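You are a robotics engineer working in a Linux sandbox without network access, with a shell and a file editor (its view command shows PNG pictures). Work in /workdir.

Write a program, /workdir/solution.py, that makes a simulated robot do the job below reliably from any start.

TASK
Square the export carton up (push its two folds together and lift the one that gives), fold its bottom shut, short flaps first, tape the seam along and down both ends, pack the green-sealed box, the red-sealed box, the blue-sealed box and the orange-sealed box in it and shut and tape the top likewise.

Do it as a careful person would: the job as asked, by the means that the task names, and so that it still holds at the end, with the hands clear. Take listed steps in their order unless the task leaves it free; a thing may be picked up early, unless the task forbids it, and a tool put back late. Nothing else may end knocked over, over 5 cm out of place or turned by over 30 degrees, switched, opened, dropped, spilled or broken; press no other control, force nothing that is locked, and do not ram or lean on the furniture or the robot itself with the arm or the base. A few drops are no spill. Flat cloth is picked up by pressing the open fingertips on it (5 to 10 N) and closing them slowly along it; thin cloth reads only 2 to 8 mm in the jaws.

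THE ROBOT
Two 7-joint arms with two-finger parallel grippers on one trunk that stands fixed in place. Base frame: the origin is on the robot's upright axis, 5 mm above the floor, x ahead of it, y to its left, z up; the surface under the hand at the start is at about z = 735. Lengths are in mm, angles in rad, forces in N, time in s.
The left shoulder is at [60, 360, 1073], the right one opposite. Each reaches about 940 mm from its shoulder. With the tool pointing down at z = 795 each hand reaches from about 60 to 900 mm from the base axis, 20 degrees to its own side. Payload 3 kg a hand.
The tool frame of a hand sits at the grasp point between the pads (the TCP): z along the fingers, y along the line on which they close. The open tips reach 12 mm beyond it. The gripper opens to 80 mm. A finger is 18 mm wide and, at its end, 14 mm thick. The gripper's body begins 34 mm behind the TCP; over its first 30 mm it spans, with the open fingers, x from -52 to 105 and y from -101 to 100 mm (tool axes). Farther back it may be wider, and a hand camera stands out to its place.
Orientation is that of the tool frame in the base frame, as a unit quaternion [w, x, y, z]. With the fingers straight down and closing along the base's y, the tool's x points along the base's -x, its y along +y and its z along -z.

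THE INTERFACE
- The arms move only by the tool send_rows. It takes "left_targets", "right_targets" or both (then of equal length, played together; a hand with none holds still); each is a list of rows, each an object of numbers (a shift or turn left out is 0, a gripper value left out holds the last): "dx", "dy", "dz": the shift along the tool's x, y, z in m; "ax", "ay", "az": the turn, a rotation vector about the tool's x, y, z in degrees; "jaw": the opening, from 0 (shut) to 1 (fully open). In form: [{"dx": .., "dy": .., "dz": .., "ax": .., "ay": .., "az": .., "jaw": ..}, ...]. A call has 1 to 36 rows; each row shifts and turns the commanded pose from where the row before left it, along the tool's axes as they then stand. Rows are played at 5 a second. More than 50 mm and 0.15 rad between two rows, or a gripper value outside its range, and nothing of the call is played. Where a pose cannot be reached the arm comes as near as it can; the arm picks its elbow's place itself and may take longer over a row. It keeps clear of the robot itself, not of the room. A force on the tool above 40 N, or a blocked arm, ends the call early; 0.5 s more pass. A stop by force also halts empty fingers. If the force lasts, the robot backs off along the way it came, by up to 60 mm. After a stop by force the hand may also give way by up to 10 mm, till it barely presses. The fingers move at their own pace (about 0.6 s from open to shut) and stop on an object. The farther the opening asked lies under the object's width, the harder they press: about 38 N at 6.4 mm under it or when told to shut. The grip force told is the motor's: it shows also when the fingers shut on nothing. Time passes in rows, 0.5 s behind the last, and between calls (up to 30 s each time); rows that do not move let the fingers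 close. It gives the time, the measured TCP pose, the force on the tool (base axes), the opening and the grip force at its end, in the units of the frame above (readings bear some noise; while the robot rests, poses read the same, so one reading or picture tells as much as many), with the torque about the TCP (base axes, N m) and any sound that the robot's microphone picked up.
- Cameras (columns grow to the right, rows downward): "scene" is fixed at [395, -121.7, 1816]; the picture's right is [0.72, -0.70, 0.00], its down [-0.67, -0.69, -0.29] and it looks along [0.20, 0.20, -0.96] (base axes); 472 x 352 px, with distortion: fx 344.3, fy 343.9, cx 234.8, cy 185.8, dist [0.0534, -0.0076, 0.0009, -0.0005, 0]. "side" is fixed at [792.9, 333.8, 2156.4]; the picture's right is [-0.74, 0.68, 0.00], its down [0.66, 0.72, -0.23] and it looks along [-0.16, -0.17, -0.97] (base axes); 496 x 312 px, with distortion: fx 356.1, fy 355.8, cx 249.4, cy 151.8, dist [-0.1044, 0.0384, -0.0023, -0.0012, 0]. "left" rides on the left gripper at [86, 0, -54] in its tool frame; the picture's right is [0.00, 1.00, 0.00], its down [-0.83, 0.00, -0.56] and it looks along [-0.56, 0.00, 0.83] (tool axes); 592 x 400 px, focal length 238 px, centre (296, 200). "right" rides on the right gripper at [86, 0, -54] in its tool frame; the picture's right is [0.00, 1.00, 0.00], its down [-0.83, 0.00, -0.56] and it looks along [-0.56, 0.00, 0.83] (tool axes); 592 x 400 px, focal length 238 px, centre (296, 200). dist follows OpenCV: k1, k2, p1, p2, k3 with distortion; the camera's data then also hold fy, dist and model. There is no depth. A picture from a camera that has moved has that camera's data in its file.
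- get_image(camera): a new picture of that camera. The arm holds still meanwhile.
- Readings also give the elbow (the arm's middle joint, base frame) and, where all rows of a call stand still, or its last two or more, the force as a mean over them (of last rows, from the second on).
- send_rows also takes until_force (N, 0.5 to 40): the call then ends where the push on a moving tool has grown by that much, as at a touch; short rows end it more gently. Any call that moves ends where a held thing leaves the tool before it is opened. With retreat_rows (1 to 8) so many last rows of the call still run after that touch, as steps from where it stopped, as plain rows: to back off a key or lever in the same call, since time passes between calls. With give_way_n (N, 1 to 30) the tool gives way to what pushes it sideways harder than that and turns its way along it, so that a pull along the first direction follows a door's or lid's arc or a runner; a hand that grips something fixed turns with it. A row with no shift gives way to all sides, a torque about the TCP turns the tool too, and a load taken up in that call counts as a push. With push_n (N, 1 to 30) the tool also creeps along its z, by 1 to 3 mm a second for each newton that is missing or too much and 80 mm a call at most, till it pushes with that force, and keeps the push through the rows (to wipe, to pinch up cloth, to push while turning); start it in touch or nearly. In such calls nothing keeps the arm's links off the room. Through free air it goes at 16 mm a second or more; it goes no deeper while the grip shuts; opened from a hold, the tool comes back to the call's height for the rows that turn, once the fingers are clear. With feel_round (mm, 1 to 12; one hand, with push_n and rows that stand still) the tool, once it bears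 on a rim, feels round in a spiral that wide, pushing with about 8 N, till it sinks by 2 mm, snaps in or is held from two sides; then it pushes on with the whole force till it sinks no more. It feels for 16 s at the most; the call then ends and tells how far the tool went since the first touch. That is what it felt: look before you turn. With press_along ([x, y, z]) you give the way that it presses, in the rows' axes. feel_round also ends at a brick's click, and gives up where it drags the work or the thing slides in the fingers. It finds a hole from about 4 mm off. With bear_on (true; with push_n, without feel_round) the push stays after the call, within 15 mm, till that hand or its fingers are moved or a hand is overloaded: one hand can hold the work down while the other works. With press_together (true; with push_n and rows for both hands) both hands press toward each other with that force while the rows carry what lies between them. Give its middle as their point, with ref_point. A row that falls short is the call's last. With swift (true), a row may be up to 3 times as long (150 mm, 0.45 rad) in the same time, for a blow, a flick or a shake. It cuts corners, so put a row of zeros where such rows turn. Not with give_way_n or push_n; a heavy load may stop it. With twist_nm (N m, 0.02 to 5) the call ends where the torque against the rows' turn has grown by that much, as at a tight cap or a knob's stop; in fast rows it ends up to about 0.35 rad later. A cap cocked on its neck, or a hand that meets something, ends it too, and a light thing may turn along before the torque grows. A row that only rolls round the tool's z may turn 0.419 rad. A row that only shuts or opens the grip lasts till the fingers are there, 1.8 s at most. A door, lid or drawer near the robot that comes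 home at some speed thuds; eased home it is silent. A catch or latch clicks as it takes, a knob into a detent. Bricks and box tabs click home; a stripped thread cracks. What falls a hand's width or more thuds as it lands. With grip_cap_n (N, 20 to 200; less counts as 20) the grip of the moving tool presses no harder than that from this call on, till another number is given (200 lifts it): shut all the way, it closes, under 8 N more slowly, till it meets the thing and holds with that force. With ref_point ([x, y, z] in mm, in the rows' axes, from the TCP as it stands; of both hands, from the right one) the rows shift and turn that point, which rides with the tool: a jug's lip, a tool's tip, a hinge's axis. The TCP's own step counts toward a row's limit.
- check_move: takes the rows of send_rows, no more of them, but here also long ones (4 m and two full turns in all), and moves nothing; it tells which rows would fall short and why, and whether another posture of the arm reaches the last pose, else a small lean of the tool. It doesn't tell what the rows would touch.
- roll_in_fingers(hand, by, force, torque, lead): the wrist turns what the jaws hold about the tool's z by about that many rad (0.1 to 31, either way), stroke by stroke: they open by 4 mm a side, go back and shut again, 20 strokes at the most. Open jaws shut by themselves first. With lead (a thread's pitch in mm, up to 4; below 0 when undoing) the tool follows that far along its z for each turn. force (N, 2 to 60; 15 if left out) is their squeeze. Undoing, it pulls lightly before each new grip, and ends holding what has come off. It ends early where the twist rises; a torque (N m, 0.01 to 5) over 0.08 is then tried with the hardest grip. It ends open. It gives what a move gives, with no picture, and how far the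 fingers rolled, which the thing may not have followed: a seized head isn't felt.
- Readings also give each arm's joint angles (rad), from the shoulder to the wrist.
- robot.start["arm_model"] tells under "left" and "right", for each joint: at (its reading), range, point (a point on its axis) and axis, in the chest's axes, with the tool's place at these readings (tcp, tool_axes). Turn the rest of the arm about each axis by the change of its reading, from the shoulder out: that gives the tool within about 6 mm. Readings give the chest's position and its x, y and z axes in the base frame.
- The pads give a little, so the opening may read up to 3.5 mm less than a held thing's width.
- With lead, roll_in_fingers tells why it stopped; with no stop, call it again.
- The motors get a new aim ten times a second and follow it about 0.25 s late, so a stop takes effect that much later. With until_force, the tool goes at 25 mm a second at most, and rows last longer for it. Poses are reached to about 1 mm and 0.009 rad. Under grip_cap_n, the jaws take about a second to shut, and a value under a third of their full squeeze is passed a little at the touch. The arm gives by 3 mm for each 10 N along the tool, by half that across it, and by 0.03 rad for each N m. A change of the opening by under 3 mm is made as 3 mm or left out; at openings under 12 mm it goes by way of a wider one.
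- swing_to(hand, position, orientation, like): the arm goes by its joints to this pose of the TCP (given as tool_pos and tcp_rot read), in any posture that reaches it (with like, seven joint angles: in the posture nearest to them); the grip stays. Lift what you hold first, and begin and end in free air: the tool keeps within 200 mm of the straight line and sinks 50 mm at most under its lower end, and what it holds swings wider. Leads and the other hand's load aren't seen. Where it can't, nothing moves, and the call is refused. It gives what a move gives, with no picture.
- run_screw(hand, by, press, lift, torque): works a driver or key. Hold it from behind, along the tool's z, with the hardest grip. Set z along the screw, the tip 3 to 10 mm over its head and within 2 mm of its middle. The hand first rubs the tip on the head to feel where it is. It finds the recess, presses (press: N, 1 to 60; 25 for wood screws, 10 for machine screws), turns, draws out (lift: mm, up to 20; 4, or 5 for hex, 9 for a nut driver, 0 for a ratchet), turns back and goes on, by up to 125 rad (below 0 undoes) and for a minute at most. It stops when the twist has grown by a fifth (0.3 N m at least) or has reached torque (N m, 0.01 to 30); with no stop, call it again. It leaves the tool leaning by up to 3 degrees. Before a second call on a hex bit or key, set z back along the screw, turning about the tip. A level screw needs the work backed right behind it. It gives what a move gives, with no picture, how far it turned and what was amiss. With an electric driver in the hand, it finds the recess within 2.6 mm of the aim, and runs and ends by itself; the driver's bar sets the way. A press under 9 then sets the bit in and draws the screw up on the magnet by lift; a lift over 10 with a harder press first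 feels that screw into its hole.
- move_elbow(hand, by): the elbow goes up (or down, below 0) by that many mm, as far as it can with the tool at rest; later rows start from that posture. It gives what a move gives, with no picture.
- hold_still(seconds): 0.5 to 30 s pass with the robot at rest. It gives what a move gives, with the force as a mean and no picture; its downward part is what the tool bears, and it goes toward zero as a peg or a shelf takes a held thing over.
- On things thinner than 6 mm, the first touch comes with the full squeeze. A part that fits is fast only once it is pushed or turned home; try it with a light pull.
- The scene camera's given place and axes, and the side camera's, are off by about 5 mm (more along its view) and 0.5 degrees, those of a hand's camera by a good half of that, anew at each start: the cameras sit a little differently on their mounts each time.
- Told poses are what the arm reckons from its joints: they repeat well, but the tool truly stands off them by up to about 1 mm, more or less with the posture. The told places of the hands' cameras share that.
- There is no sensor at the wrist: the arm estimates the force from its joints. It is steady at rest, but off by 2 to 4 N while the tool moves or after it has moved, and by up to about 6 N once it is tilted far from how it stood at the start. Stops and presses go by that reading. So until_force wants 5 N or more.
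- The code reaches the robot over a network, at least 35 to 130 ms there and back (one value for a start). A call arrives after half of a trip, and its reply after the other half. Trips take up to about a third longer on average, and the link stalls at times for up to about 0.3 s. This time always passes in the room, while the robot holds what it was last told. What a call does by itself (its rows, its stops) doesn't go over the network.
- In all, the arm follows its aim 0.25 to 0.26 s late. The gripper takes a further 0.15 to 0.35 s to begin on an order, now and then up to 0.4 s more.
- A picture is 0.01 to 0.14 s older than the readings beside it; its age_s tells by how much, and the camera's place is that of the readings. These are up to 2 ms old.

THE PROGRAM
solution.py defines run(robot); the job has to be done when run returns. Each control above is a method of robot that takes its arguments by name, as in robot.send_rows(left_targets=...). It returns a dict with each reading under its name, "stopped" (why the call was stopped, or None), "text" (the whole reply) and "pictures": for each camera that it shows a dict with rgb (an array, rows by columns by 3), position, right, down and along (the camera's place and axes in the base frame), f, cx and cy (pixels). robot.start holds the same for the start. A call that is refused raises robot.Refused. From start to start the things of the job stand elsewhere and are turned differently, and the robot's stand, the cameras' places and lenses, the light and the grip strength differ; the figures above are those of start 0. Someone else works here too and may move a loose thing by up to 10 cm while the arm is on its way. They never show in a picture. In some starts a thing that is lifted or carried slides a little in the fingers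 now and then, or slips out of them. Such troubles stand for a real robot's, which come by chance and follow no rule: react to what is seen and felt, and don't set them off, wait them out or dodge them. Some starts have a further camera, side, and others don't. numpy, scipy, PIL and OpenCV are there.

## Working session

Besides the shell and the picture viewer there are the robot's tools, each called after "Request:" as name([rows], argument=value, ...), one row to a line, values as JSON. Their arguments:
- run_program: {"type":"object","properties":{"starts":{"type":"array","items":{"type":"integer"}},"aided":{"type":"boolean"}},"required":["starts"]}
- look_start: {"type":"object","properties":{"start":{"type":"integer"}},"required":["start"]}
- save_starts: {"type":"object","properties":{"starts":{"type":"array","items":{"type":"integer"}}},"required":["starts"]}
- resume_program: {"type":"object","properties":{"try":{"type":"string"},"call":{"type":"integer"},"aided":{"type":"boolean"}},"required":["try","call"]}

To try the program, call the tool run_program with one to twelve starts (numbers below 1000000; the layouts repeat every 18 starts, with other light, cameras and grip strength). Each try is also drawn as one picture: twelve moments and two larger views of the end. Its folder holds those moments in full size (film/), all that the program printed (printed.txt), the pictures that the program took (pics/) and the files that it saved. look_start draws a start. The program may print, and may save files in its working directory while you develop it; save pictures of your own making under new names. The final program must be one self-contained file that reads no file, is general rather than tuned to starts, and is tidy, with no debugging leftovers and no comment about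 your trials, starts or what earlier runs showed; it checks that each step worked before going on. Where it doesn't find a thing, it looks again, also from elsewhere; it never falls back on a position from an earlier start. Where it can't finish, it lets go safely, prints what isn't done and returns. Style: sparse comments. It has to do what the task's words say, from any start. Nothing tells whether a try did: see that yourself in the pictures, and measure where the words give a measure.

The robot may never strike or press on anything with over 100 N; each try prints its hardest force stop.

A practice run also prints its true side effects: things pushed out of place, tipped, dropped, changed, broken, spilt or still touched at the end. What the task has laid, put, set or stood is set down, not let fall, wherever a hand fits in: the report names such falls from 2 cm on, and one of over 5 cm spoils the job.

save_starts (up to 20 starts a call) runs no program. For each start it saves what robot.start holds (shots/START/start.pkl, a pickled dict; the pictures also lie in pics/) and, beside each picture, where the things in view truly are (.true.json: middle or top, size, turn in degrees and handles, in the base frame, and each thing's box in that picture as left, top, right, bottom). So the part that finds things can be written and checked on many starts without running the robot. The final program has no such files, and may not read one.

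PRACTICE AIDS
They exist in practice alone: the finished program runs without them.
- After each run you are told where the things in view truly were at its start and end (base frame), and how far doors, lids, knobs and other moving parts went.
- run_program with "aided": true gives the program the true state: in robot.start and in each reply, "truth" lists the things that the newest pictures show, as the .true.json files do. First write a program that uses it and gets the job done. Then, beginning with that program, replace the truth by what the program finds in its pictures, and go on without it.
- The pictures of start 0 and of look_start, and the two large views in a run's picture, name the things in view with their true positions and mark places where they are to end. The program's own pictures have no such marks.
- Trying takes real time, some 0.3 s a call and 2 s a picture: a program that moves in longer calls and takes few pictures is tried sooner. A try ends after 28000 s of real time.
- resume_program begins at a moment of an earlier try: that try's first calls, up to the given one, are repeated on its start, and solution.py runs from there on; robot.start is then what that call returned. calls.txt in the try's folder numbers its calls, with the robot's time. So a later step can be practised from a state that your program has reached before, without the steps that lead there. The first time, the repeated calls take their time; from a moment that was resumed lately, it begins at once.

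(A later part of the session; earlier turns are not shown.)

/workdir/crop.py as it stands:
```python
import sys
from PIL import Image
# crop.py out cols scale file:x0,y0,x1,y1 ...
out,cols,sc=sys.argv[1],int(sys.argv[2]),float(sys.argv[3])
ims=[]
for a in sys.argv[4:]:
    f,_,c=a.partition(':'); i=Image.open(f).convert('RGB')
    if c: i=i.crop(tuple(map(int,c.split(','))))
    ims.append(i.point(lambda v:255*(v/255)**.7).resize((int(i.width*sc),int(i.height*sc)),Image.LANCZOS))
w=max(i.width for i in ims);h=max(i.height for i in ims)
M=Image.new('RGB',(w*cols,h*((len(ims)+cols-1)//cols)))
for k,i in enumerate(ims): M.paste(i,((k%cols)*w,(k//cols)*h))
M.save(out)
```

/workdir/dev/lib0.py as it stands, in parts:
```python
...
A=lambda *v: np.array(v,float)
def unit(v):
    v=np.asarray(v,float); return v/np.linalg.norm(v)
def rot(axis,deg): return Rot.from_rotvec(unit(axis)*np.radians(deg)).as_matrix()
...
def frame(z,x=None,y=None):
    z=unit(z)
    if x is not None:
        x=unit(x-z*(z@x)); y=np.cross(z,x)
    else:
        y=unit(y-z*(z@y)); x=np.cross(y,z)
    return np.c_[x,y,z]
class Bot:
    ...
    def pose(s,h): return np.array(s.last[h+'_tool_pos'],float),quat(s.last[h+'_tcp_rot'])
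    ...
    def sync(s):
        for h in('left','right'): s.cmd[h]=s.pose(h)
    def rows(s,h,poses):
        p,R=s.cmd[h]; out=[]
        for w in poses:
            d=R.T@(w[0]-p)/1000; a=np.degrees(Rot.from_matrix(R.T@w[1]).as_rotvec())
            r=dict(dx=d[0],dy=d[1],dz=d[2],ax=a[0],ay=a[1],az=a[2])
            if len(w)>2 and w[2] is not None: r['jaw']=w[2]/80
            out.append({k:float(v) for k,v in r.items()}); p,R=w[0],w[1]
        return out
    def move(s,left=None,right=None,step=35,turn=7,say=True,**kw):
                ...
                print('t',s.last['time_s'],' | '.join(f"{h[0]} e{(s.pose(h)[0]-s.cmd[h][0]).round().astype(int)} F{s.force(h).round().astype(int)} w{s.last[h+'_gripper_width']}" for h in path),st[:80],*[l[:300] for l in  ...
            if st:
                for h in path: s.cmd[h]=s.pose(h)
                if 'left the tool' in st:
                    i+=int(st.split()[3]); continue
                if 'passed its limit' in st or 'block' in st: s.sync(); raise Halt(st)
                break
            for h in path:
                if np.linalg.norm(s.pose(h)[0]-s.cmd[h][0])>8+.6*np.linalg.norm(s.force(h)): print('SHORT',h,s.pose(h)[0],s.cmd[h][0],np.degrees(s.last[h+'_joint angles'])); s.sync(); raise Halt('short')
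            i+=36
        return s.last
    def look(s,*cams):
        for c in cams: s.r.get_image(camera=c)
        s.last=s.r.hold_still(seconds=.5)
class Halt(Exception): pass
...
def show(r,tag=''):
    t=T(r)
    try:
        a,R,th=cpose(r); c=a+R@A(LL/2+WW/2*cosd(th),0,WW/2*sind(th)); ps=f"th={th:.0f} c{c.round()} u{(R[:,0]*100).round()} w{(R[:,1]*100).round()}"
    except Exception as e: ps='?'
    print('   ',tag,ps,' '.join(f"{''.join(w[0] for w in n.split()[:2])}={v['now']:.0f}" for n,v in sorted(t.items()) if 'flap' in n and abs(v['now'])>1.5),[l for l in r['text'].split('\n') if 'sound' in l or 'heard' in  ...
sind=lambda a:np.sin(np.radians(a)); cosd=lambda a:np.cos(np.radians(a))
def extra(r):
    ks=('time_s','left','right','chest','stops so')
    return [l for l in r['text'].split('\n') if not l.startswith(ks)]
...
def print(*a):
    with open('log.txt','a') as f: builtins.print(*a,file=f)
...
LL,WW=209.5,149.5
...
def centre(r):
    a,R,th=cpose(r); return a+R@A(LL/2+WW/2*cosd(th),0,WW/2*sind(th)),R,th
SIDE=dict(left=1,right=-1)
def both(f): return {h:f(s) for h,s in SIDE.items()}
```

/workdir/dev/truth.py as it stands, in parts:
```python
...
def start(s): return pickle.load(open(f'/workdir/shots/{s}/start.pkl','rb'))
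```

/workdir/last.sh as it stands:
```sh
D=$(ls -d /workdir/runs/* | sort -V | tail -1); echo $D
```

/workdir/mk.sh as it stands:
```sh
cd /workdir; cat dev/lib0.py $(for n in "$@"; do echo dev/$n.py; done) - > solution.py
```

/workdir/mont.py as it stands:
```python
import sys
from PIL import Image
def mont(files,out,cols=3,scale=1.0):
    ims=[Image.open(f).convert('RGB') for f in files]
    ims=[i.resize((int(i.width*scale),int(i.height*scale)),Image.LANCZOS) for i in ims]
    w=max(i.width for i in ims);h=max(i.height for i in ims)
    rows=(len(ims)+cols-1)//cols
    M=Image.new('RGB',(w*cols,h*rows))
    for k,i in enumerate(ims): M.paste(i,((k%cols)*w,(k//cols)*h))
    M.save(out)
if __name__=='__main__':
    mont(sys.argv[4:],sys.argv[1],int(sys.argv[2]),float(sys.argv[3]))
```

View /workdir/v/a.png

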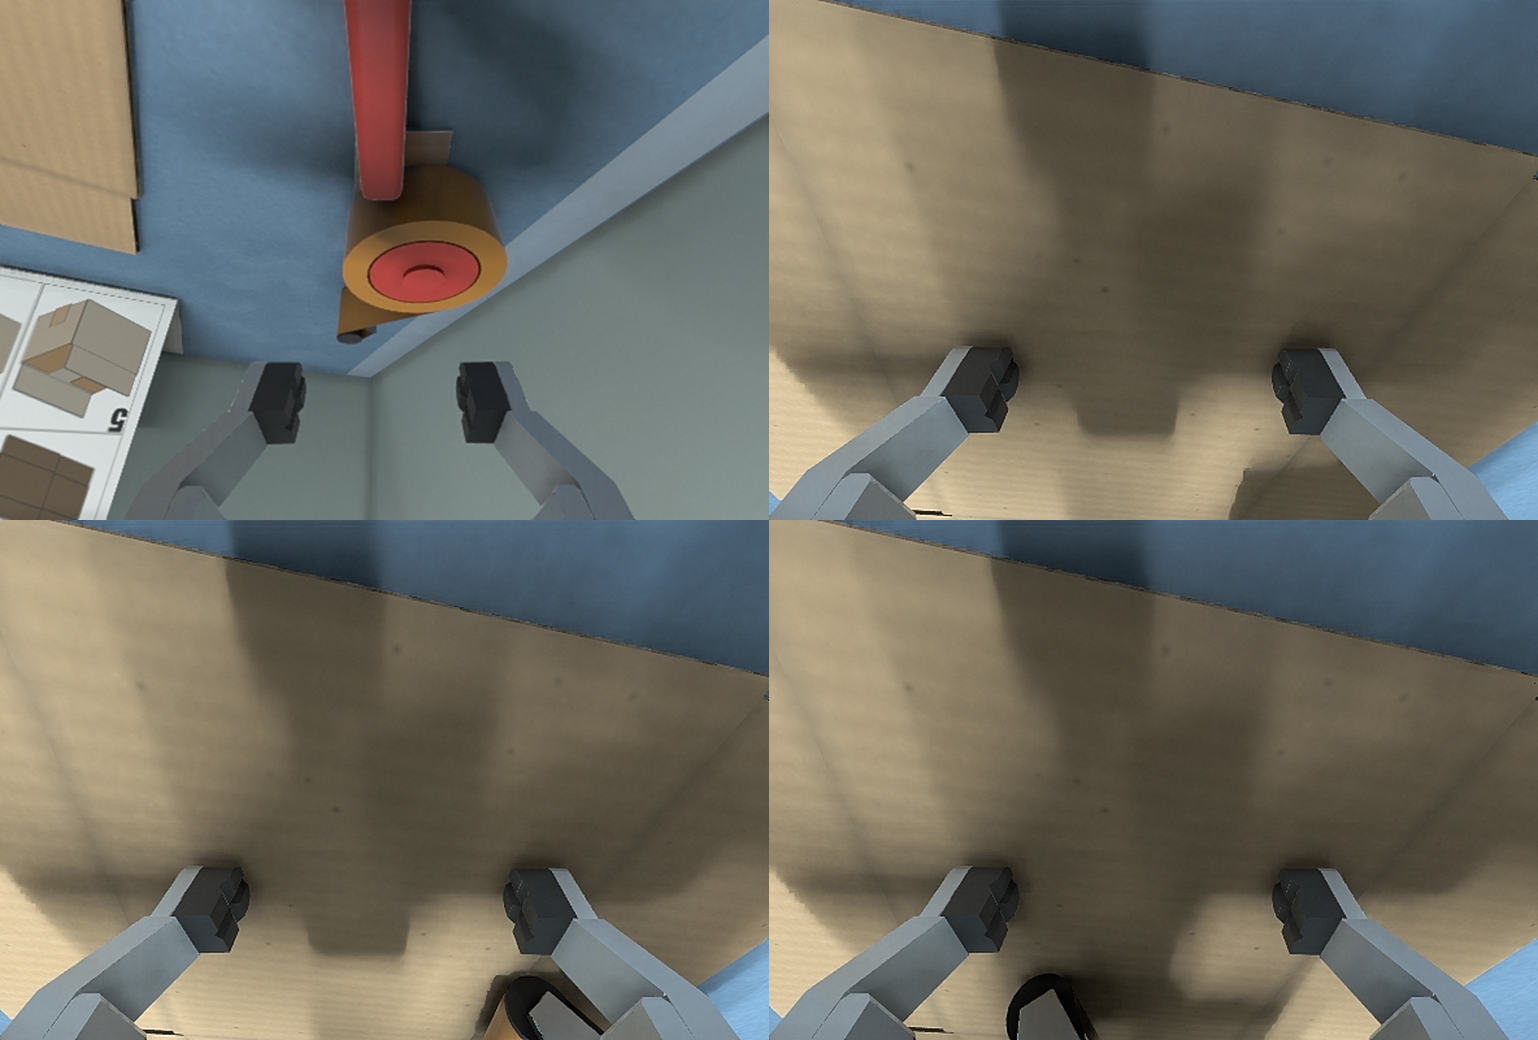

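```bash
cd /workdir; for r in 002_start0 003_start5 004_start5 005_start5 006_start5 007_start5 008_start5 010_start5 011_start5 012_start5; do echo $r $(ls runs/$r/pics | grep png | tr '\n' ' '); done; tail -22 runs/010_start5/solution.py; tail -22 runs/011_start5/solution.py
```

```text
002_start0 000_left.png 000_right.png 000_scene.png 000_side.png 002_left.png 006_left.png 008_left.png 011_left.png 013_left.png 015_left.png 018_left.png 020_left.png 024_left.png 027_left.png 029_left.png
003_start5 000_left.png 000_right.png 000_scene.png 000_side.png 014_left.png 015_right.png 016_scene.png 024_left.png 025_right.png 026_scene.png
004_start5 000_left.png 000_right.png 000_scene.png 000_side.png 014_left.png 015_right.png 016_scene.png 022_left.png 023_right.png 024_scene.png 036_left.png 037_right.png 038_scene.png
005_start5 000_left.png 000_right.png 000_scene.png 000_side.png 051_left.png 052_right.png
006_start5 000_left.png 000_right.png 000_scene.png 000_side.png 066_left.png 067_right.png
007_start5 000_left.png 000_right.png 000_scene.png 000_side.png
008_start5 000_left.png 000_right.png 000_scene.png 000_side.png 017_left.png 018_right.png 019_scene.png 032_left.png 033_right.png 034_scene.png
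010_start5 024_right.png 035_right.png
011_start5 029_right.png 041_right.png
012_start5 000_left.png 000_right.png 000_scene.png 000_side.png 002_right.png 005_right.png 008_right.png
def gunpose(p,s,beta,tilt=20):
    xg=-(s*cosd(beta)+Z*sind(beta)); zg=np.cross(Z,s); G=np.c_[xg,np.cross(zg,xg),zg]
    return (p+G@(GRIP-ROLLER),G@frame(A(sind(tilt),0,-cosd(tilt)),x=-X))
import builtins
def print(*a):
    with open('log.txt','a') as f: builtins.print(*a,file=f)
def run(robot):
    b=Bot(robot); z0=739.3; s=X; RR=frame(-Z,x=-Y)
    def look():
        b.move(right=[(A(600,70,z0+60),RR),view(A(590,170,z0+30),A(0,1,-.55),190,-Y)],say=False); r=robot.get_image(camera='right')
        print([t for t in r['truth'] if 'tape' in t['name']])
        b.move(right=[(A(600,70,z0+60),RR),(A(600,70,z0+28),RR)],say=False); b.move(right=(A(600,70,z0+13),RR),step=4)
    b.move(right=[(A(600,70,z0+35),RR)],say=False); b.sync(); b.move(right=(A(600,70,z0+13),RR),step=4)
    b.move(left=gunpose(A(540,170,z0+40),s,90),step=10)
    b.move(left=gunpose(A(540,170,z0+15),s,90),step=3); print(extra(b.last))
    for k in range(3):
        b.move(left=(b.cmd['left'][0]+20*s,None),step=5); print(extra(b.last))
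    look()
    b.move(left=[gunpose(A(600,170,z0+15),s,q) for q in range(85,44,-5)],step=10); print(extra(b.last))
    for k in range(3):
        b.move(left=(b.cmd['left'][0]+15*s,None),step=5); print(extra(b.last))
    look()
import builtins
def print(*a):
    with open('log.txt','a') as f: builtins.print(*a,file=f)
def run(robot):
    b=Bot(robot); z0=739.3; s=rot(Z,-10.6)@X; RR=frame(-Z,x=-Y); c=A(645,298,z0)
    def look():
        b.move(right=[(A(600,190,z0+60),RR),view(c+20*Z,A(0,1,-.8),190,-Y)],say=False); r=robot.get_image(camera='right')
        print([t for t in r['truth'] if 'tape' in t['name']])
        b.move(right=[(A(600,190,z0+60),RR),(A(600,190,z0+28),RR)],say=False); b.move(right=(A(600,190,z0+16),RR),step=4,say=False)
    b.move(left=gunpose(c+70*Z,s,90),step=20)
    b.move(right=[(A(600,190,z0+35),RR)],say=False); b.sync(); b.move(right=(A(600,190,z0+16),RR),step=4)
    b.move(left=gunpose(c+30*Z-20*s,s,90),step=10)
    b.move(left=gunpose(c+15*Z-20*s,s,90),step=3); print(extra(b.last))
    for k in range(5):
        b.move(left=(b.cmd['left'][0]+20*s,None),step=5); print(extra(b.last))
    look()
    for q in (110,120,130):
        b.move(left=[gunpose(c+17*Z+80*s,s,q-5),gunpose(c+17*Z+80*s,s,q)],step=10); print(extra(b.last))
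    for k in range(2):
        b.move(left=(b.cmd['left'][0]+20*s,None),step=5); print(extra(b.last))
    b.move(left=(b.cmd['left'][0]+40*Z,None),step=5); print(extra(b.last))
    look()
```

```bash
cd /workdir; P=runs/002_start0/pics; python3 mont.py v/a.png 3 1 $P/002_left.png $P/006_left.png $P/008_left.png $P/011_left.png $P/013_left.png $P/015_left.png runs/012_start5/pics/002_right.png runs/012_start5/pics/005_right.png runs/010_start5/pics/024_right.png; grep -h -A0 "tape" runs/002_start0/printed.txt | head -3
```

```text
[{'name': 'green-sealed box', 'centre': [736.0, -183.0, 802.0], 'size': [165.0, 25.0, 126.0], 'yaw': 87.0, 'tilt': 0, 'foot_top_z': [739.0, 865.0]}, {'name': 'export carton inside', 'top': [621.0, 240.0, 813.0], 'size': [198.0, 138.0], 'yaw': -119.0}, {'name': 'red-sealed box', 'centre': [678.0, -178.0, 802.0], 'size': [165.0, 25.0, 126.0], 'yaw': 87.0, 'tilt': 0, 'foot_top_z': [739.0, 865.0]}, {'name': 'blue-sealed box', 'centre': [620.0, -177.0, 802.0], 'size': [165.0, 25.0, 126.0], 'yaw': 87.0, 'tilt': 0, 'foot_top_z': [739.0, 865.0]}, {'name': 'orange-sealed box', 'centre': [562.0, -172.0, 802.0], 'size': [165.0, 25.0, 126.0], 'yaw': 87.0, 'tilt': 0, 'foot_top_z': [739.0, 865.0]}, {'name': 'carton leaflet', 'centre': [1001.0, 192.0, 868.0], 'size': [420.0, 193.0, 265.0], 'yaw': -94.0, 'tilt': 0, 'foot_top_z': [735.0, 1000.0]}, {'name': 'export carton left top flap', 'centre': [793.0, 180.0, 743.0], 'handles': [[819.0, 166.0, 743.0]], 'moves': 'turns', 'axis': [0.48, 0.88, -0.03], 'pivot': [759.0, 199.0, 743.0], 'now': 0.0, 'shut_open': [90.0, 0.0]}, {'name': 'ribbed foam stand', 'centre': [649.0, -178.0, 752.0], 'size': [190.0, 236.0, 34.0], 'yaw': 87.0, 'tilt': 0, 'foot_top_z': [735.0, 769.0]}, {'name': 'export carton front top flap', 'centre':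 [781.0, 152.0, 737.0], 'handles': [[808.0, 138.0, 737.0]], 'moves': 'turns', 'axis': [-0.48, -0.88, 0.0], 'pivot': [748.0, 170.0, 737.0], 'now': 0.0, 'shut_open': [90.0, 0.0]}, {'name': 'export carton left wall', 'centre': [696.0, 233.0, 743.0], 'moves': 'turns', 'axis': [-0.88, 0.48, 0.0], 'pivot': [660.0, 168.0, 744.0], 'now': 2.0, 'shut_open': [90.0, 0.0]}, {'name': 'red tape gun', 'centre': [667.0, 492.0, 764.0], 'size': [307.0, 125.0, 58.0], 'yaw': 3.0, 'tilt': 0, 'foot_top_z': [735.0, 793.0], 'handles': [[574.0, 470.0, 764.0]]}, {'name': 'export carton left bottom flap', 'centre': [600.0, 286.0, 743.0], 'handles': [[562.0, 280.0, 744.0]], 'moves': 'turns', 'axis': [-0.48, -0.88, 0.03], 'pivot': [633.0, 268.0, 743.0], 'now': 0.0, 'shut_open': [90.0, 0.0]}, {'name': 'export carton front bottom flap', 'centre': [582.0, 262.0, 737.0], 'handles': [[572.0, 306.0, 737.0]], 'moves': 'turns', 'axis': [0.48, 0.88, 0.0], 'pivot': [616.0, 243.0, 737.0], 'now': 0.0, 'shut_open': [90.0, 0.0]}, {'name': 'export carton back top flap', 'centre': [709.0, 21.0, 746.0], 'handles': [[735.0, 6.0, 746.0]], 'moves': 'turns', 'axis': [0.48, 0.88, 0.0], 'pivot': [676.0, 39.0, 746.0], 'now': 0.0, 'shut_open': [90.0, 0.0]}, {'name': 'export carton back wall', 'centre': [609.0, 76.0, 746.0], 'moves': 'turns', 'axis': [-0.88, 0.48, 0.0], 'pivot': [559.0, -16.0, 744.0], 'now': 178.0, 'shut_open': [90.0, 0.0]}]
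```

View /workdir/v/a.png

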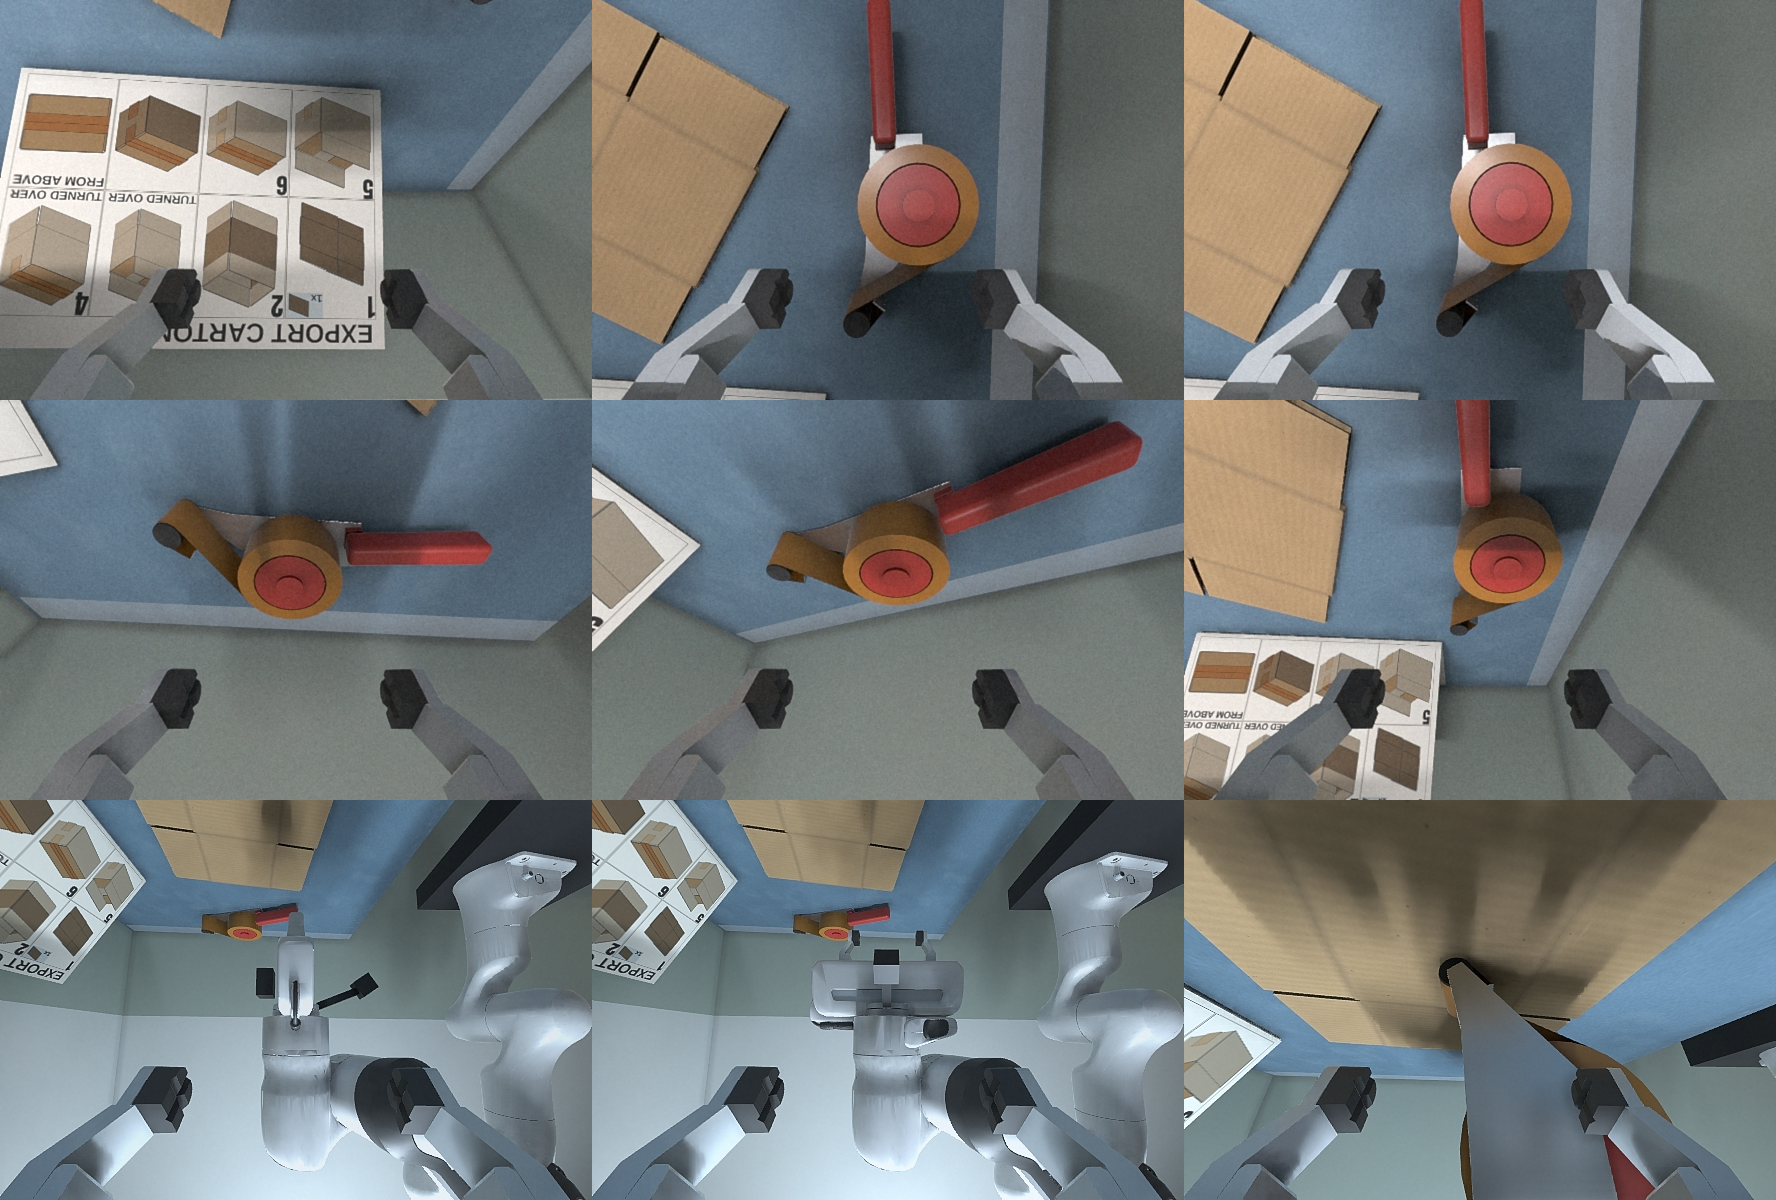

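```bash
cd /workdir; P=runs/002_start0/pics; python3 crop.py v/a.png 2 5 $P/006_left.png:230,240,370,350 $P/011_left.png:130,80,270,190 $P/013_left.png:160,100,300,210 runs/010_start5/pics/024_right.png:230,130,370,240
```

```text
(no output)
```

View /workdir/v/a.png

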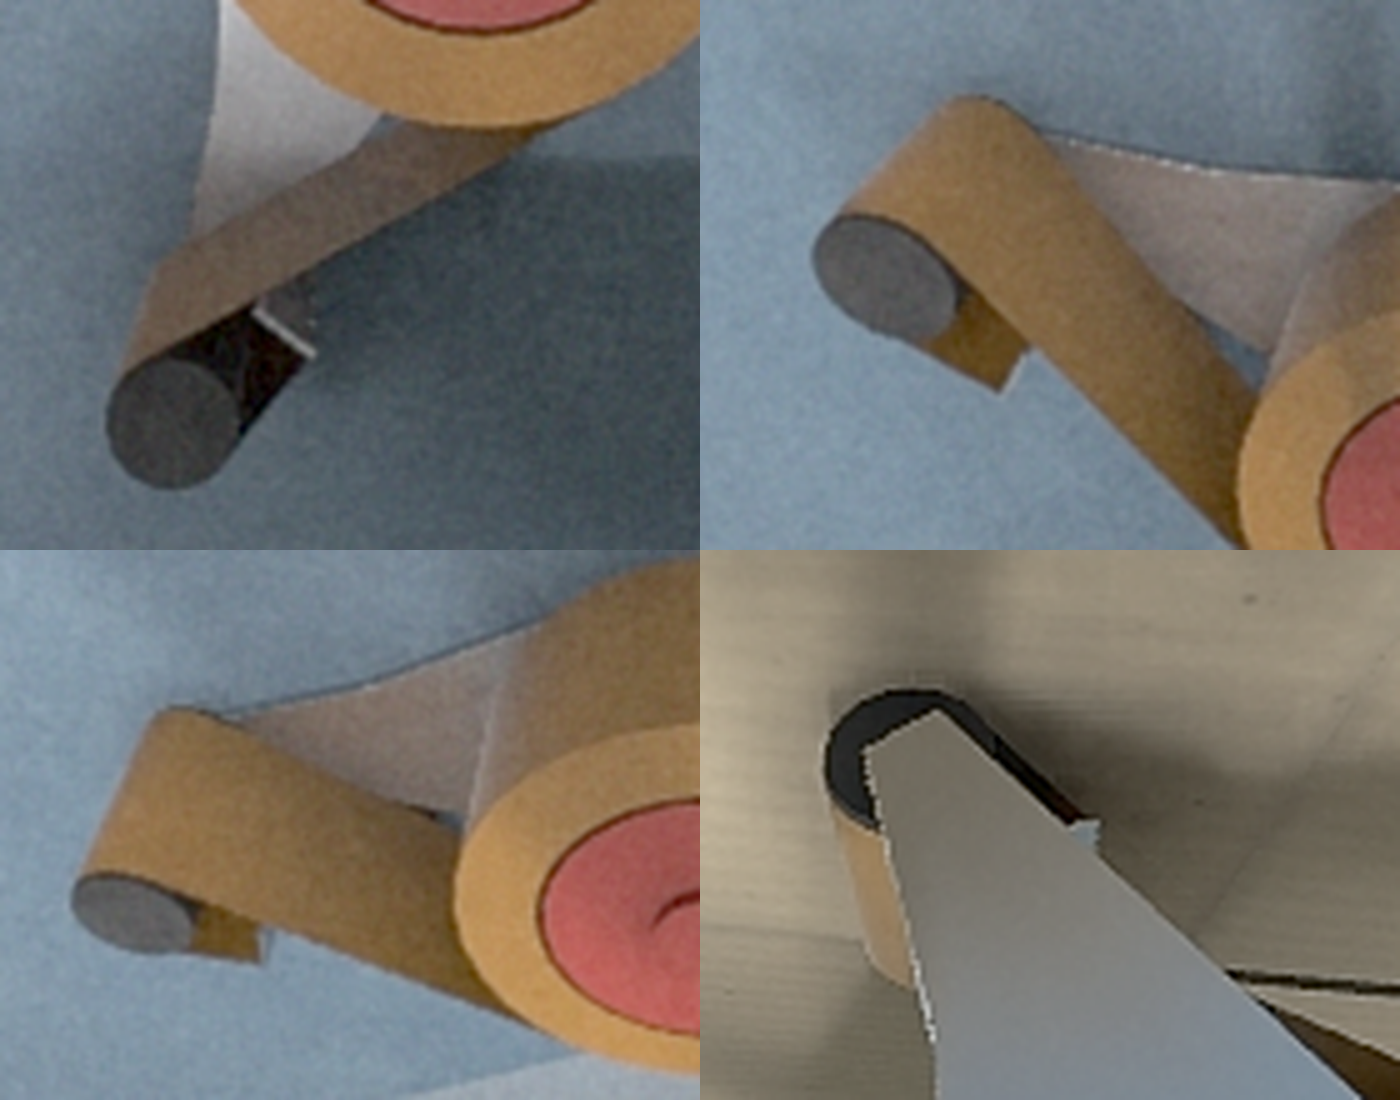

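```bash
cd /workdir; cat > dev/fl.py <<'E'
up=lambda P,d:(P[0]+Z*d,)+P[1:]
def box(b):
    c,R,th=centre(b.last); u=unit(R[:,0]*A(1,1,0)); u*=np.sign(u[0]); return c+Z*75.5,u,np.cross(Z,u)
def flap(hinge,out,a,rad,tilt,gap,inner=False,back=0):
    # fingertips on a flap folded in by a; camera outward
    R=frame(-Z*cosd(tilt)-out*sind(tilt),x=out); n=out*cosd(a)+Z*sind(a); e=Z*cosd(a)-out*sind(a)
    if not inner and a<-tilt:
        return (hinge+75*e+3.5*n+R@A(9+back,0,75-rad-12),R,gap)
    if inner: n=-n
    return (hinge+rad*e+n*((0 if inner else 3.5)+back)+R@A(9*np.sign(n@R[:,0]),0,-12),R,gap)
def spread(robot,b,deep=90):
    top,u,v=box(b)
    F=lambda s,a,back=0: flap(top+s*v*WW/2,s*v,a,62,np.interp(-a,[0,40],[14,20]),60,True,back)
    b.move(**both(lambda s:[up(F(s,-30),110),up(F(s,0,8),50),F(s,0,8)]),step=20)
    for a in range(30,deep+1,15):
        b.move(**both(lambda s:F(s,-a)),step=5,say=a>70); show(b.last,-a)
    show(robot.hold_still(seconds=3))
    b.move(**both(lambda s:[F(s,-60),F(s,-30),up(F(s,-30),110)]),step=10); show(b.last,'rest')
def shorts(robot,b,deep=150):
    top,u,v=box(b)
    F=lambda s,a,back=0: flap(top-3.5*Z+s*u*LL/2,s*u,a,np.interp(a,[60,135,165],[60,40,32]),np.interp(a,[90,150],[22,12]),60,False,back)
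    b.move(**both(lambda s:[up(F(s,0,30),110),F(s,0,15)]),step=20)
    for a in range(30,deep+1,15):
        b.move(**both(lambda s:F(s,a)),step=5,say=a>100)
        if a>100: show(b.last,a)
    show(robot.hold_still(seconds=25))
    b.move(**both(lambda s:[F(s,120),F(s,100),F(s,70),up(F(s,30),110)]),step=10); show(b.last,'rest')
def longs(robot,b):
    top,u,v=box(b)
    F=lambda s,a,back=0: flap(top+s*v*WW/2,s*v,a,np.interp(a,[0,90],[58,45]),25,60,False,back)
    b.move(**both(lambda s:[up(F(s,-55,20),130),F(s,-55,15)]),step=20)
    for a in(-40,-20,0,10,20,30,45,70,90):
        b.move(**both(lambda s:F(s,a)),step=5); show(b.last,a)
    robot.get_image(camera='left')
    show(robot.hold_still(seconds=25))
    b.move(**both(lambda s:[F(s,60),F(s,30),up(F(s,30),110)]),step=10); show(b.last,'rest')
E
bash mk.sh fl <<'E'
def main(robot,b):
    c1,R,th=centre(b.last); p,R=b.cmd['left']
    b.move(left=[(c1+A(0,-40,0)*k+Z*12*(k<1)+rot(Z,58*k)@(p-c1),rot(Z,58*k)@R) for k in np.linspace(0,1,13)],turn=4,step=8); show(b.last,'yawed')
    b.move(left=[(None,None,30)]*3); b.move(left=(b.cmd['left'][0]+Z*60,None)); show(b.last,'free')
    b.move(left=(A(500,350,1150),None))
    b.look('side')
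    spread(robot,b); shorts(robot,b); longs(robot,b)
E
```

```text
(no output)
```

Request:
resume_program(try="021_start5", call=44, aided=true)

```text
start 5: the program ran to its end; ended at 149 s after 18 calls; force stops 0; side effects: none; picture: runs/026_start5/film.png
truly, at the start (base frame, mm): green-sealed box middle [642.0, -141.0, 806.0], turned 147.0 degrees; export carton inside top [571.0, 281.0, 817.0], turned -101.0 degrees; red-sealed box middle [608.0, -188.0, 806.0], turned 147.0 degrees; blue-sealed box middle [578.0, -238.0, 806.0], turned 147.0 degrees; orange-sealed box middle [545.0, -285.0, 806.0], turned 147.0 degrees; export carton left wall middle [645.0, 298.0, 747.0], turned to 2.0 degrees (shut 90.0, open 0.0); export carton left bottom flap middle [537.0, 318.0, 747.0], turned to 0.0 degrees (shut 90.0, open 0.0); ribbed foam stand middle [594.0, -214.0, 756.0], turned 147.0 degrees; export carton front bottom flap middle [528.0, 289.0, 741.0], turned to 0.0 degrees (shut 90.0, open 0.0); export carton back wall middle [612.0, 121.0, 750.0], turned to 178.0 degrees (shut 90.0, open 0.0); export carton left top flap middle [753.0, 278.0, 747.0], turned to 0.0 degrees (shut 90.0, open 0.0); export carton back bottom flap middle [500.0, 142.0, 750.0], turned to 0.0 degrees (shut 90.0, open 0.0); export carton front top flap middle [752.0, 248.0, 741.0], turned to 0.0 degrees (shut 90.0, open 0.0); export carton right wall middle [607.0, 92.0, 743.0], turned to 2.0 degrees (shut 90.0, open 0.0); export carton right bottom flap middle [499.0, 112.0, 743.0], turned to -0.0 degrees (shut 90.0, open 0.0); export carton back top flap middle [724.0, 101.0, 750.0], turned to 0.0 degrees (shut 90.0, open 0.0)
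truly, at the end (base frame, mm): export carton middle [483.0, 94.0, 890.0], turned -30.0 degrees; green-sealed box middle [642.0, -141.0, 806.0], turned 147.0 degrees; export carton inside top [522.0, 160.0, 960.0], turned -30.0 degrees; red-sealed box middle [608.0, -188.0, 806.0], turned 147.0 degrees; blue-sealed box middle [578.0, -238.0, 806.0], turned 147.0 degrees; orange-sealed box middle [545.0, -285.0, 806.0], turned 147.0 degrees; export carton right bottom flap middle [616.0, 105.0, 1000.0], turned to 0.2 degrees (shut 90.0, open 0.0); export carton left bottom flap middle [432.0, 213.0, 1000.0], turned to 0.4 degrees (shut 90.0, open 0.0); export carton back bottom flap middle [579.0, 250.0, 990.0], turned to -51.0 degrees (shut 90.0, open 0.0); export carton front bottom flap middle [468.0, 68.0, 990.0], turned to -50.3 degrees (shut 90.0, open 0.0); export carton right wall middle [616.0, 105.0, 890.0], turned to 88.5 degrees (shut 90.0, open 0.0); export carton left wall middle [432.0, 213.0, 890.0], turned to 88.5 degrees (shut 90.0, open 0.0); export carton back wall middle [564.0, 224.0, 890.0], turned to 91.5 degrees (shut 90.0, open 0.0); export carton right top flap middle [616.0, 105.0, 781.0], turned to 0.0 degrees (shut 90.0, open 0.0); export carton left top flap middle [433.0, 213.0, 781.0], turned to 1.4 degrees (shut 90.0, open 0.0); export carton back top flap middle [564.0, 224.0, 777.0], turned to 0.8 degrees (shut 90.0, open 0.0)
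truly, parts that move: export carton left wall turns from 90 (shut) to 0 (open) degrees: 2 at the start, 2 to 88.5 on the way, 88.5 at the end; export carton left bottom flap turns from 90 (shut) to 0 (open) degrees: 0 at the start, 0 to 0.4 on the way, 0.4 at the end; export carton front bottom flap turns from 90 (shut) to 0 (open) degrees: 0 at the start, -90.1 to 0.4 on the way, -50.3 at the end; export carton back wall turns from 90 (shut) to 0 (open) degrees: 178 at the start, 91.5 to 178 on the way, 91.5 at the end; export carton left top flap turns from 90 (shut) to 0 (open) degrees: 0 at the start, 0 to 1.4 on the way, 1.4 at the end; export carton back bottom flap turns from 90 (shut) to 0 (open) degrees: 0 at the start, -91.1 to 0 on the way, -51 at the end; export carton front top flap turns from 90 (shut) to 0 (open) degrees: 0 at the start, 0 to 0.3 on the way, 0.2 at the end; export carton right wall turns from 90 (shut) to 0 (open) degrees: 2 at the start, 2 to 88.5 on the way, 88.5 at the end
```

```bash
cd /workdir; cat $(bash last.sh)/log.txt; tail -3 $(bash last.sh)/calls.txt
```

```text
t 112.9 l e[ 0 -1  0] F[0 0 2] w3.3 
    yawed th=88 c[524. 158. 890.] u[ 86. -51.   0.] w[   0.   -0. -100.]  
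t 114.5 l e[ 0 -1 -1] F[0 0 0] w30.3 
t 115.5 l e[ 0  0 -2] F[ 0  0 -1] w30.3 
    free th=88 c[524. 158. 890.] u[ 86. -51.   0.] w[   0.   -0. -100.]  
t 117.9 l e[ 2 -1  0] F[0 0 0] w30.3 
t 126.3 l e[ 0  0 -1] F[0 0 1] w60.3 | r e[0 1 0] F[0 1 0] w59.6 
    -30 th=88 c[524. 159. 890.] u[ 86. -51.   0.] w[   0.   -0. -100.] bb=-28 fb=-27 
    -45 th=88 c[524. 159. 890.] u[ 86. -51.   0.] w[   0.   -0. -100.] bb=-44 fb=-42 
    -60 th=88 c[524. 159. 890.] u[ 86. -51.  -0.] w[  -0.    0. -100.] bb=-60 fb=-58 
t 133.0 l e[ 0 -1  1] F[ 0 -2  4] w60.3 | r e[1 1 1] F[1 4 4] w59.6 
    -75 th=88 c[524. 158. 890.] u[ 86. -51.   0.] w[   0.   -0. -100.] bb=-75 fb=-74 
t 134.3 l e[ 0 -1  1] F[ 2 -2  5] w60.7 | r e[0 0 2] F[-1  2  5] w59.6 
    -90 th=88 c[524. 159. 890.] u[ 86. -51.   0.] w[   0.   -0. -100.] bb=-91 fb=-90 
     th=88 c[524. 159. 890.] u[ 86. -51.   0.] w[   0.   -0. -100.] bb=-91 fb=-90 
t 142.4 l e[ 1 -1  0] F[ 2  0 -1] w60.3 | r e[1 0 1] F[-1  2 -1] w59.6 
    rest th=88 c[524. 159. 890.] u[ 86. -51.   0.] w[   0.   -0. -100.] bb=-51 fb=-50 
t 149.1 l e[ -6  28 110] F[ 0 -1  0] w60.3 | r e[  6 -29 111] F[0 0 1] w59.6 stopped in row 12 (left hand): the arm was blocked (arm near the other arm); the
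    HALT th=88 c[524. 159. 890.] u[ 86. -51.   0.] w[   0.    0. -100.] bb=-51 fb=-50 
60 149.2 s get_image
61 149.3 s get_image
62 149.4 s get_image
```

```bash
cd /workdir; grep 142.4 runs/026_start5/calls.txt; sed -i 's/u\*=np.sign(u\[0\]); return c+Z\*75.5,u,np.cross(Z,u)/v=np.cross(Z,u); return c+Z*75.5,u*np.sign(u[1]),v*np.sign(v[1])/' dev/fl.py
bash mk.sh fl <<'E'
def main(robot,b):
    shorts(robot,b); longs(robot,b)
E
```

```text
58 142.4 s send_rows
```

Request:
resume_program(try="026_start5", call=58, aided=true)

```text
start 5: the program ran to its end; ended at 147 s after 4 calls; force stops 0; side effects: none; picture: runs/027_start5/film.png
truly, at the start (base frame, mm): green-sealed box middle [642.0, -141.0, 806.0], turned 147.0 degrees; export carton inside top [571.0, 281.0, 817.0], turned -101.0 degrees; red-sealed box middle [608.0, -188.0, 806.0], turned 147.0 degrees; blue-sealed box middle [578.0, -238.0, 806.0], turned 147.0 degrees; orange-sealed box middle [545.0, -285.0, 806.0], turned 147.0 degrees; export carton left wall middle [645.0, 298.0, 747.0], turned to 2.0 degrees (shut 90.0, open 0.0); export carton left bottom flap middle [537.0, 318.0, 747.0], turned to 0.0 degrees (shut 90.0, open 0.0); ribbed foam stand middle [594.0, -214.0, 756.0], turned 147.0 degrees; export carton front bottom flap middle [528.0, 289.0, 741.0], turned to 0.0 degrees (shut 90.0, open 0.0); export carton back wall middle [612.0, 121.0, 750.0], turned to 178.0 degrees (shut 90.0, open 0.0); export carton left top flap middle [753.0, 278.0, 747.0], turned to 0.0 degrees (shut 90.0, open 0.0); export carton back bottom flap middle [500.0, 142.0, 750.0], turned to 0.0 degrees (shut 90.0, open 0.0); export carton front top flap middle [752.0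, 248.0, 741.0], turned to 0.0 degrees (shut 90.0, open 0.0); export carton right wall middle [607.0, 92.0, 743.0], turned to 2.0 degrees (shut 90.0, open 0.0); export carton right bottom flap middle [499.0, 112.0, 743.0], turned to -0.0 degrees (shut 90.0, open 0.0); export carton back top flap middle [724.0, 101.0, 750.0], turned to 0.0 degrees (shut 90.0, open 0.0)
truly, at the end (base frame, mm): export carton middle [483.0, 94.0, 890.0], turned -30.0 degrees; green-sealed box middle [642.0, -141.0, 806.0], turned 147.0 degrees; export carton inside top [522.0, 160.0, 960.0], turned -30.0 degrees; red-sealed box middle [608.0, -188.0, 806.0], turned 147.0 degrees; blue-sealed box middle [578.0, -238.0, 806.0], turned 147.0 degrees; orange-sealed box middle [545.0, -285.0, 806.0], turned 147.0 degrees; export carton left bottom flap middle [432.0, 213.0, 1000.0], turned to 0.4 degrees (shut 90.0, open 0.0); export carton right bottom flap middle [616.0, 105.0, 1000.0], turned to 0.2 degrees (shut 90.0, open 0.0); export carton front bottom flap middle [468.0, 68.0, 990.0], turned to -50.3 degrees (shut 90.0, open 0.0); export carton back bottom flap middle [579.0, 250.0, 990.0], turned to -51.0 degrees (shut 90.0, open 0.0); export carton left wall middle [432.0, 213.0, 890.0], turned to 88.5 degrees (shut 90.0, open 0.0); export carton right wall middle [616.0, 105.0, 890.0], turned to 88.5 degrees (shut 90.0, open 0.0); export carton back wall middle [564.0, 224.0, 890.0], turned to 91.5 degrees (shut 90.0, open 0.0); export carton left top flap middle [433.0, 213.0, 781.0], turned to 1.4 degrees (shut 90.0, open 0.0); export carton right top flap middle [616.0, 105.0, 781.0], turned to 0.0 degrees (shut 90.0, open 0.0); export carton front top flap middle [483.0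, 94.0, 777.0], turned to 0.2 degrees (shut 90.0, open 0.0)
truly, parts that move: export carton left wall turns from 90 (shut) to 0 (open) degrees: 2 at the start, 2 to 88.5 on the way, 88.5 at the end; export carton left bottom flap turns from 90 (shut) to 0 (open) degrees: 0 at the start, 0 to 0.4 on the way, 0.4 at the end; export carton front bottom flap turns from 90 (shut) to 0 (open) degrees: 0 at the start, -90.1 to 0.4 on the way, -50.3 at the end; export carton back wall turns from 90 (shut) to 0 (open) degrees: 178 at the start, 91.5 to 178 on the way, 91.5 at the end; export carton left top flap turns from 90 (shut) to 0 (open) degrees: 0 at the start, 0 to 1.4 on the way, 1.4 at the end; export carton back bottom flap turns from 90 (shut) to 0 (open) degrees: 0 at the start, -91.1 to 0 on the way, -51 at the end; export carton front top flap turns from 90 (shut) to 0 (open) degrees: 0 at the start, 0 to 0.3 on the way, 0.2 at the end; export carton right wall turns from 90 (shut) to 0 (open) degrees: 2 at the start, 2 to 88.5 on the way, 88.5 at the end
```

```bash
cd /workdir; cat $(bash last.sh)/log.txt; tail -3 $(bash last.sh)/calls.txt
```

```text
t 146.9 l e[  0   8 109] F[0 1 0] w60.3 | r e[ -3  -8 110] F[-2  0  0] w59.6 
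SHORT left [ 406.7  235.8 1139.2] [ 406.7  227.8 1030. ] [ -0.3 -48.5  15.3 154.8  23.4  55.2 -35.4]
    HALT th=88 c[524. 159. 890.] u[ 86. -51.  -0.] w[  -0.   -0. -100.] bb=-51 fb=-50 
60 147.0 s get_image
61 147.2 s get_image
62 147.3 s get_image
```

```bash
cd /workdir; python3 - <<'E'
s=open('dev/lib0.py').read()
s=s.replace("s.sync(); raise Halt('short')","s.sync(); s.check(**{g:[path[g][min(i+36,N)-1]] for g in path}); raise Halt('short')")
s=s.replace("    def look(s,*cams):","""    def check(s,**w):
        r=s.r.check_move(**{h+'_targets':s.rows(h,v) for h,v in w.items()}); print('CHECK',r['text'][:600]); return r
    def look(s,*cams):""")
open('dev/lib0.py','w').write(s)
E
bash mk.sh fl <<'E'
def main(robot,b):
    for h in SIDE: print(b.pose(h)[0],np.degrees(b.last[h+'_joint angles']))
    print(np.degrees(robot.start['arm_model']['left']['range']) if 'arm_model' in robot.start else '')
    top,u,v=box(b)
    b.move(**both(lambda s:[(top+Z*200+s*Y*200,None),(None,frame(-Z,x=s*u))]))
    shorts(robot,b); longs(robot,b)
E
```

```text
(no output)
```

Request:
resume_program(try="026_start5", call=58, aided=true)

```text
start 5: the program ran to its end; ended at 150 s after 6 calls; force stops 0; side effects: none; picture: runs/028_start5/film.png
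truly, at the start (base frame, mm): green-sealed box middle [642.0, -141.0, 806.0], turned 147.0 degrees; export carton inside top [571.0, 281.0, 817.0], turned -101.0 degrees; red-sealed box middle [608.0, -188.0, 806.0], turned 147.0 degrees; blue-sealed box middle [578.0, -238.0, 806.0], turned 147.0 degrees; orange-sealed box middle [545.0, -285.0, 806.0], turned 147.0 degrees; export carton left wall middle [645.0, 298.0, 747.0], turned to 2.0 degrees (shut 90.0, open 0.0); export carton left bottom flap middle [537.0, 318.0, 747.0], turned to 0.0 degrees (shut 90.0, open 0.0); ribbed foam stand middle [594.0, -214.0, 756.0], turned 147.0 degrees; export carton front bottom flap middle [528.0, 289.0, 741.0], turned to 0.0 degrees (shut 90.0, open 0.0); export carton back wall middle [612.0, 121.0, 750.0], turned to 178.0 degrees (shut 90.0, open 0.0); export carton left top flap middle [753.0, 278.0, 747.0], turned to 0.0 degrees (shut 90.0, open 0.0); export carton back bottom flap middle [500.0, 142.0, 750.0], turned to 0.0 degrees (shut 90.0, open 0.0); export carton front top flap middle [752.0, 248.0, 741.0], turned to 0.0 degrees (shut 90.0, open 0.0); export carton right wall middle [607.0, 92.0, 743.0], turned to 2.0 degrees (shut 90.0, open 0.0); export carton right bottom flap middle [499.0, 112.0, 743.0], turned to -0.0 degrees (shut 90.0, open 0.0); export carton back top flap middle [724.0, 101.0, 750.0], turned to 0.0 degrees (shut 90.0, open 0.0)
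truly, at the end (base frame, mm): export carton middle [483.0, 94.0, 890.0], turned -30.0 degrees; green-sealed box middle [642.0, -141.0, 806.0], turned 147.0 degrees; export carton inside top [522.0, 160.0, 960.0], turned -30.0 degrees; red-sealed box middle [608.0, -188.0, 806.0], turned 147.0 degrees; blue-sealed box middle [578.0, -238.0, 806.0], turned 147.0 degrees; orange-sealed box middle [545.0, -285.0, 806.0], turned 147.0 degrees; export carton left bottom flap middle [432.0, 213.0, 1000.0], turned to 0.4 degrees (shut 90.0, open 0.0); export carton right bottom flap middle [616.0, 105.0, 1000.0], turned to 0.2 degrees (shut 90.0, open 0.0); export carton front bottom flap middle [468.0, 68.0, 990.0], turned to -50.3 degrees (shut 90.0, open 0.0); export carton back bottom flap middle [579.0, 250.0, 990.0], turned to -51.0 degrees (shut 90.0, open 0.0); export carton left wall middle [432.0, 213.0, 890.0], turned to 88.5 degrees (shut 90.0, open 0.0); export carton right wall middle [616.0, 105.0, 890.0], turned to 88.5 degrees (shut 90.0, open 0.0); export carton back wall middle [564.0, 224.0, 890.0], turned to 91.5 degrees (shut 90.0, open 0.0); export carton left top flap middle [433.0, 213.0, 781.0], turned to 1.4 degrees (shut 90.0, open 0.0); export carton right top flap middle [616.0, 105.0, 781.0], turned to 0.0 degrees (shut 90.0, open 0.0); export carton front top flap middle [483.0, 94.0, 777.0], turned to 0.2 degrees (shut 90.0, open 0.0)
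truly, parts that move: export carton left wall turns from 90 (shut) to 0 (open) degrees: 2 at the start, 2 to 88.5 on the way, 88.5 at the end; export carton left bottom flap turns from 90 (shut) to 0 (open) degrees: 0 at the start, 0 to 0.4 on the way, 0.4 at the end; export carton front bottom flap turns from 90 (shut) to 0 (open) degrees: 0 at the start, -50.3 to 0 on the way, -50.3 at the end; export carton back wall turns from 90 (shut) to 0 (open) degrees: 178 at the start, 91.5 to 178 on the way, 91.5 at the end; export carton left top flap turns from 90 (shut) to 0 (open) degrees: 0 at the start, 0 to 1.4 on the way, 1.4 at the end; export carton back bottom flap turns from 90 (shut) to 0 (open) degrees: 0 at the start, -51 to 0 on the way, -51 at the end; export carton front top flap turns from 90 (shut) to 0 (open) degrees: 0 at the start, 0 to 0.2 on the way, 0.2 at the end; export carton right wall turns from 90 (shut) to 0 (open) degrees: 2 at the start, 2 to 88.5 on the way, 88.5 at the end
```

```bash
cd /workdir; cat $(bash last.sh)/log.txt; tail -3 $(bash last.sh)/calls.txt
```

```text
[ 575.6  244.9 1143.9] [   7.1   -1.4   -0.5  108.9   17.    80.8 -117.8]
[ 473.1   71.7 1144.5] [ 119.5   68.9 -111.3  110.7   77.7   90.8  -55.8]
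[[-164.  164.]
 [ -99.   99.]
 [-164.  164.]
 [   6.  174.]
 [-164.  164.]
 [ -33.  179.]
 [-209.  119.]]
t 146.8 l e[ 0  0 -1] F[0 1 1] w60.3 | r e[ 0  1 -1] F[-1  1  2] w59.6 
t 149.2 l e[ -1  20 111] F[0 1 0] w60.3 | r e[ -3 -21 112] F[-1  2  2] w59.6 
SHORT left [ 405.8  248.1 1141.5] [ 406.3  228.1 1030.1] [  3.7 -48.4  10.6 155.1  17.3  54.9 -25.9]
CHECK every row is in reach
    HALT th=88 c[524. 159. 890.] u[ 86. -51.  -0.] w[  -0.   -0. -100.] bb=-51 fb=-50 
62 149.4 s get_image
63 149.6 s get_image
64 149.7 s get_image
```

```bash
cd /workdir; python3 - <<'E'
s=open('dev/lib0.py').read()
s=s.replace("ks=('time_s','left','right','chest','stops so')","ks=('time_s','left_','right_','chest','stops so')")
s=s.replace("print('SHORT',h,","print('SHORT',s.last['text'][:700],h,")
open('dev/lib0.py','w').write(s)
E
bash mk.sh fl <<'E'
def main(robot,b):
    top,u,v=box(b)
    b.move(**both(lambda s:[(top+Z*200+s*Y*200,None),(None,frame(-Z,x=s*u))]))
    try: shorts(robot,b)
    except Halt: shorts(robot,b)
    longs(robot,b)
E
```

```text
(no output)
```

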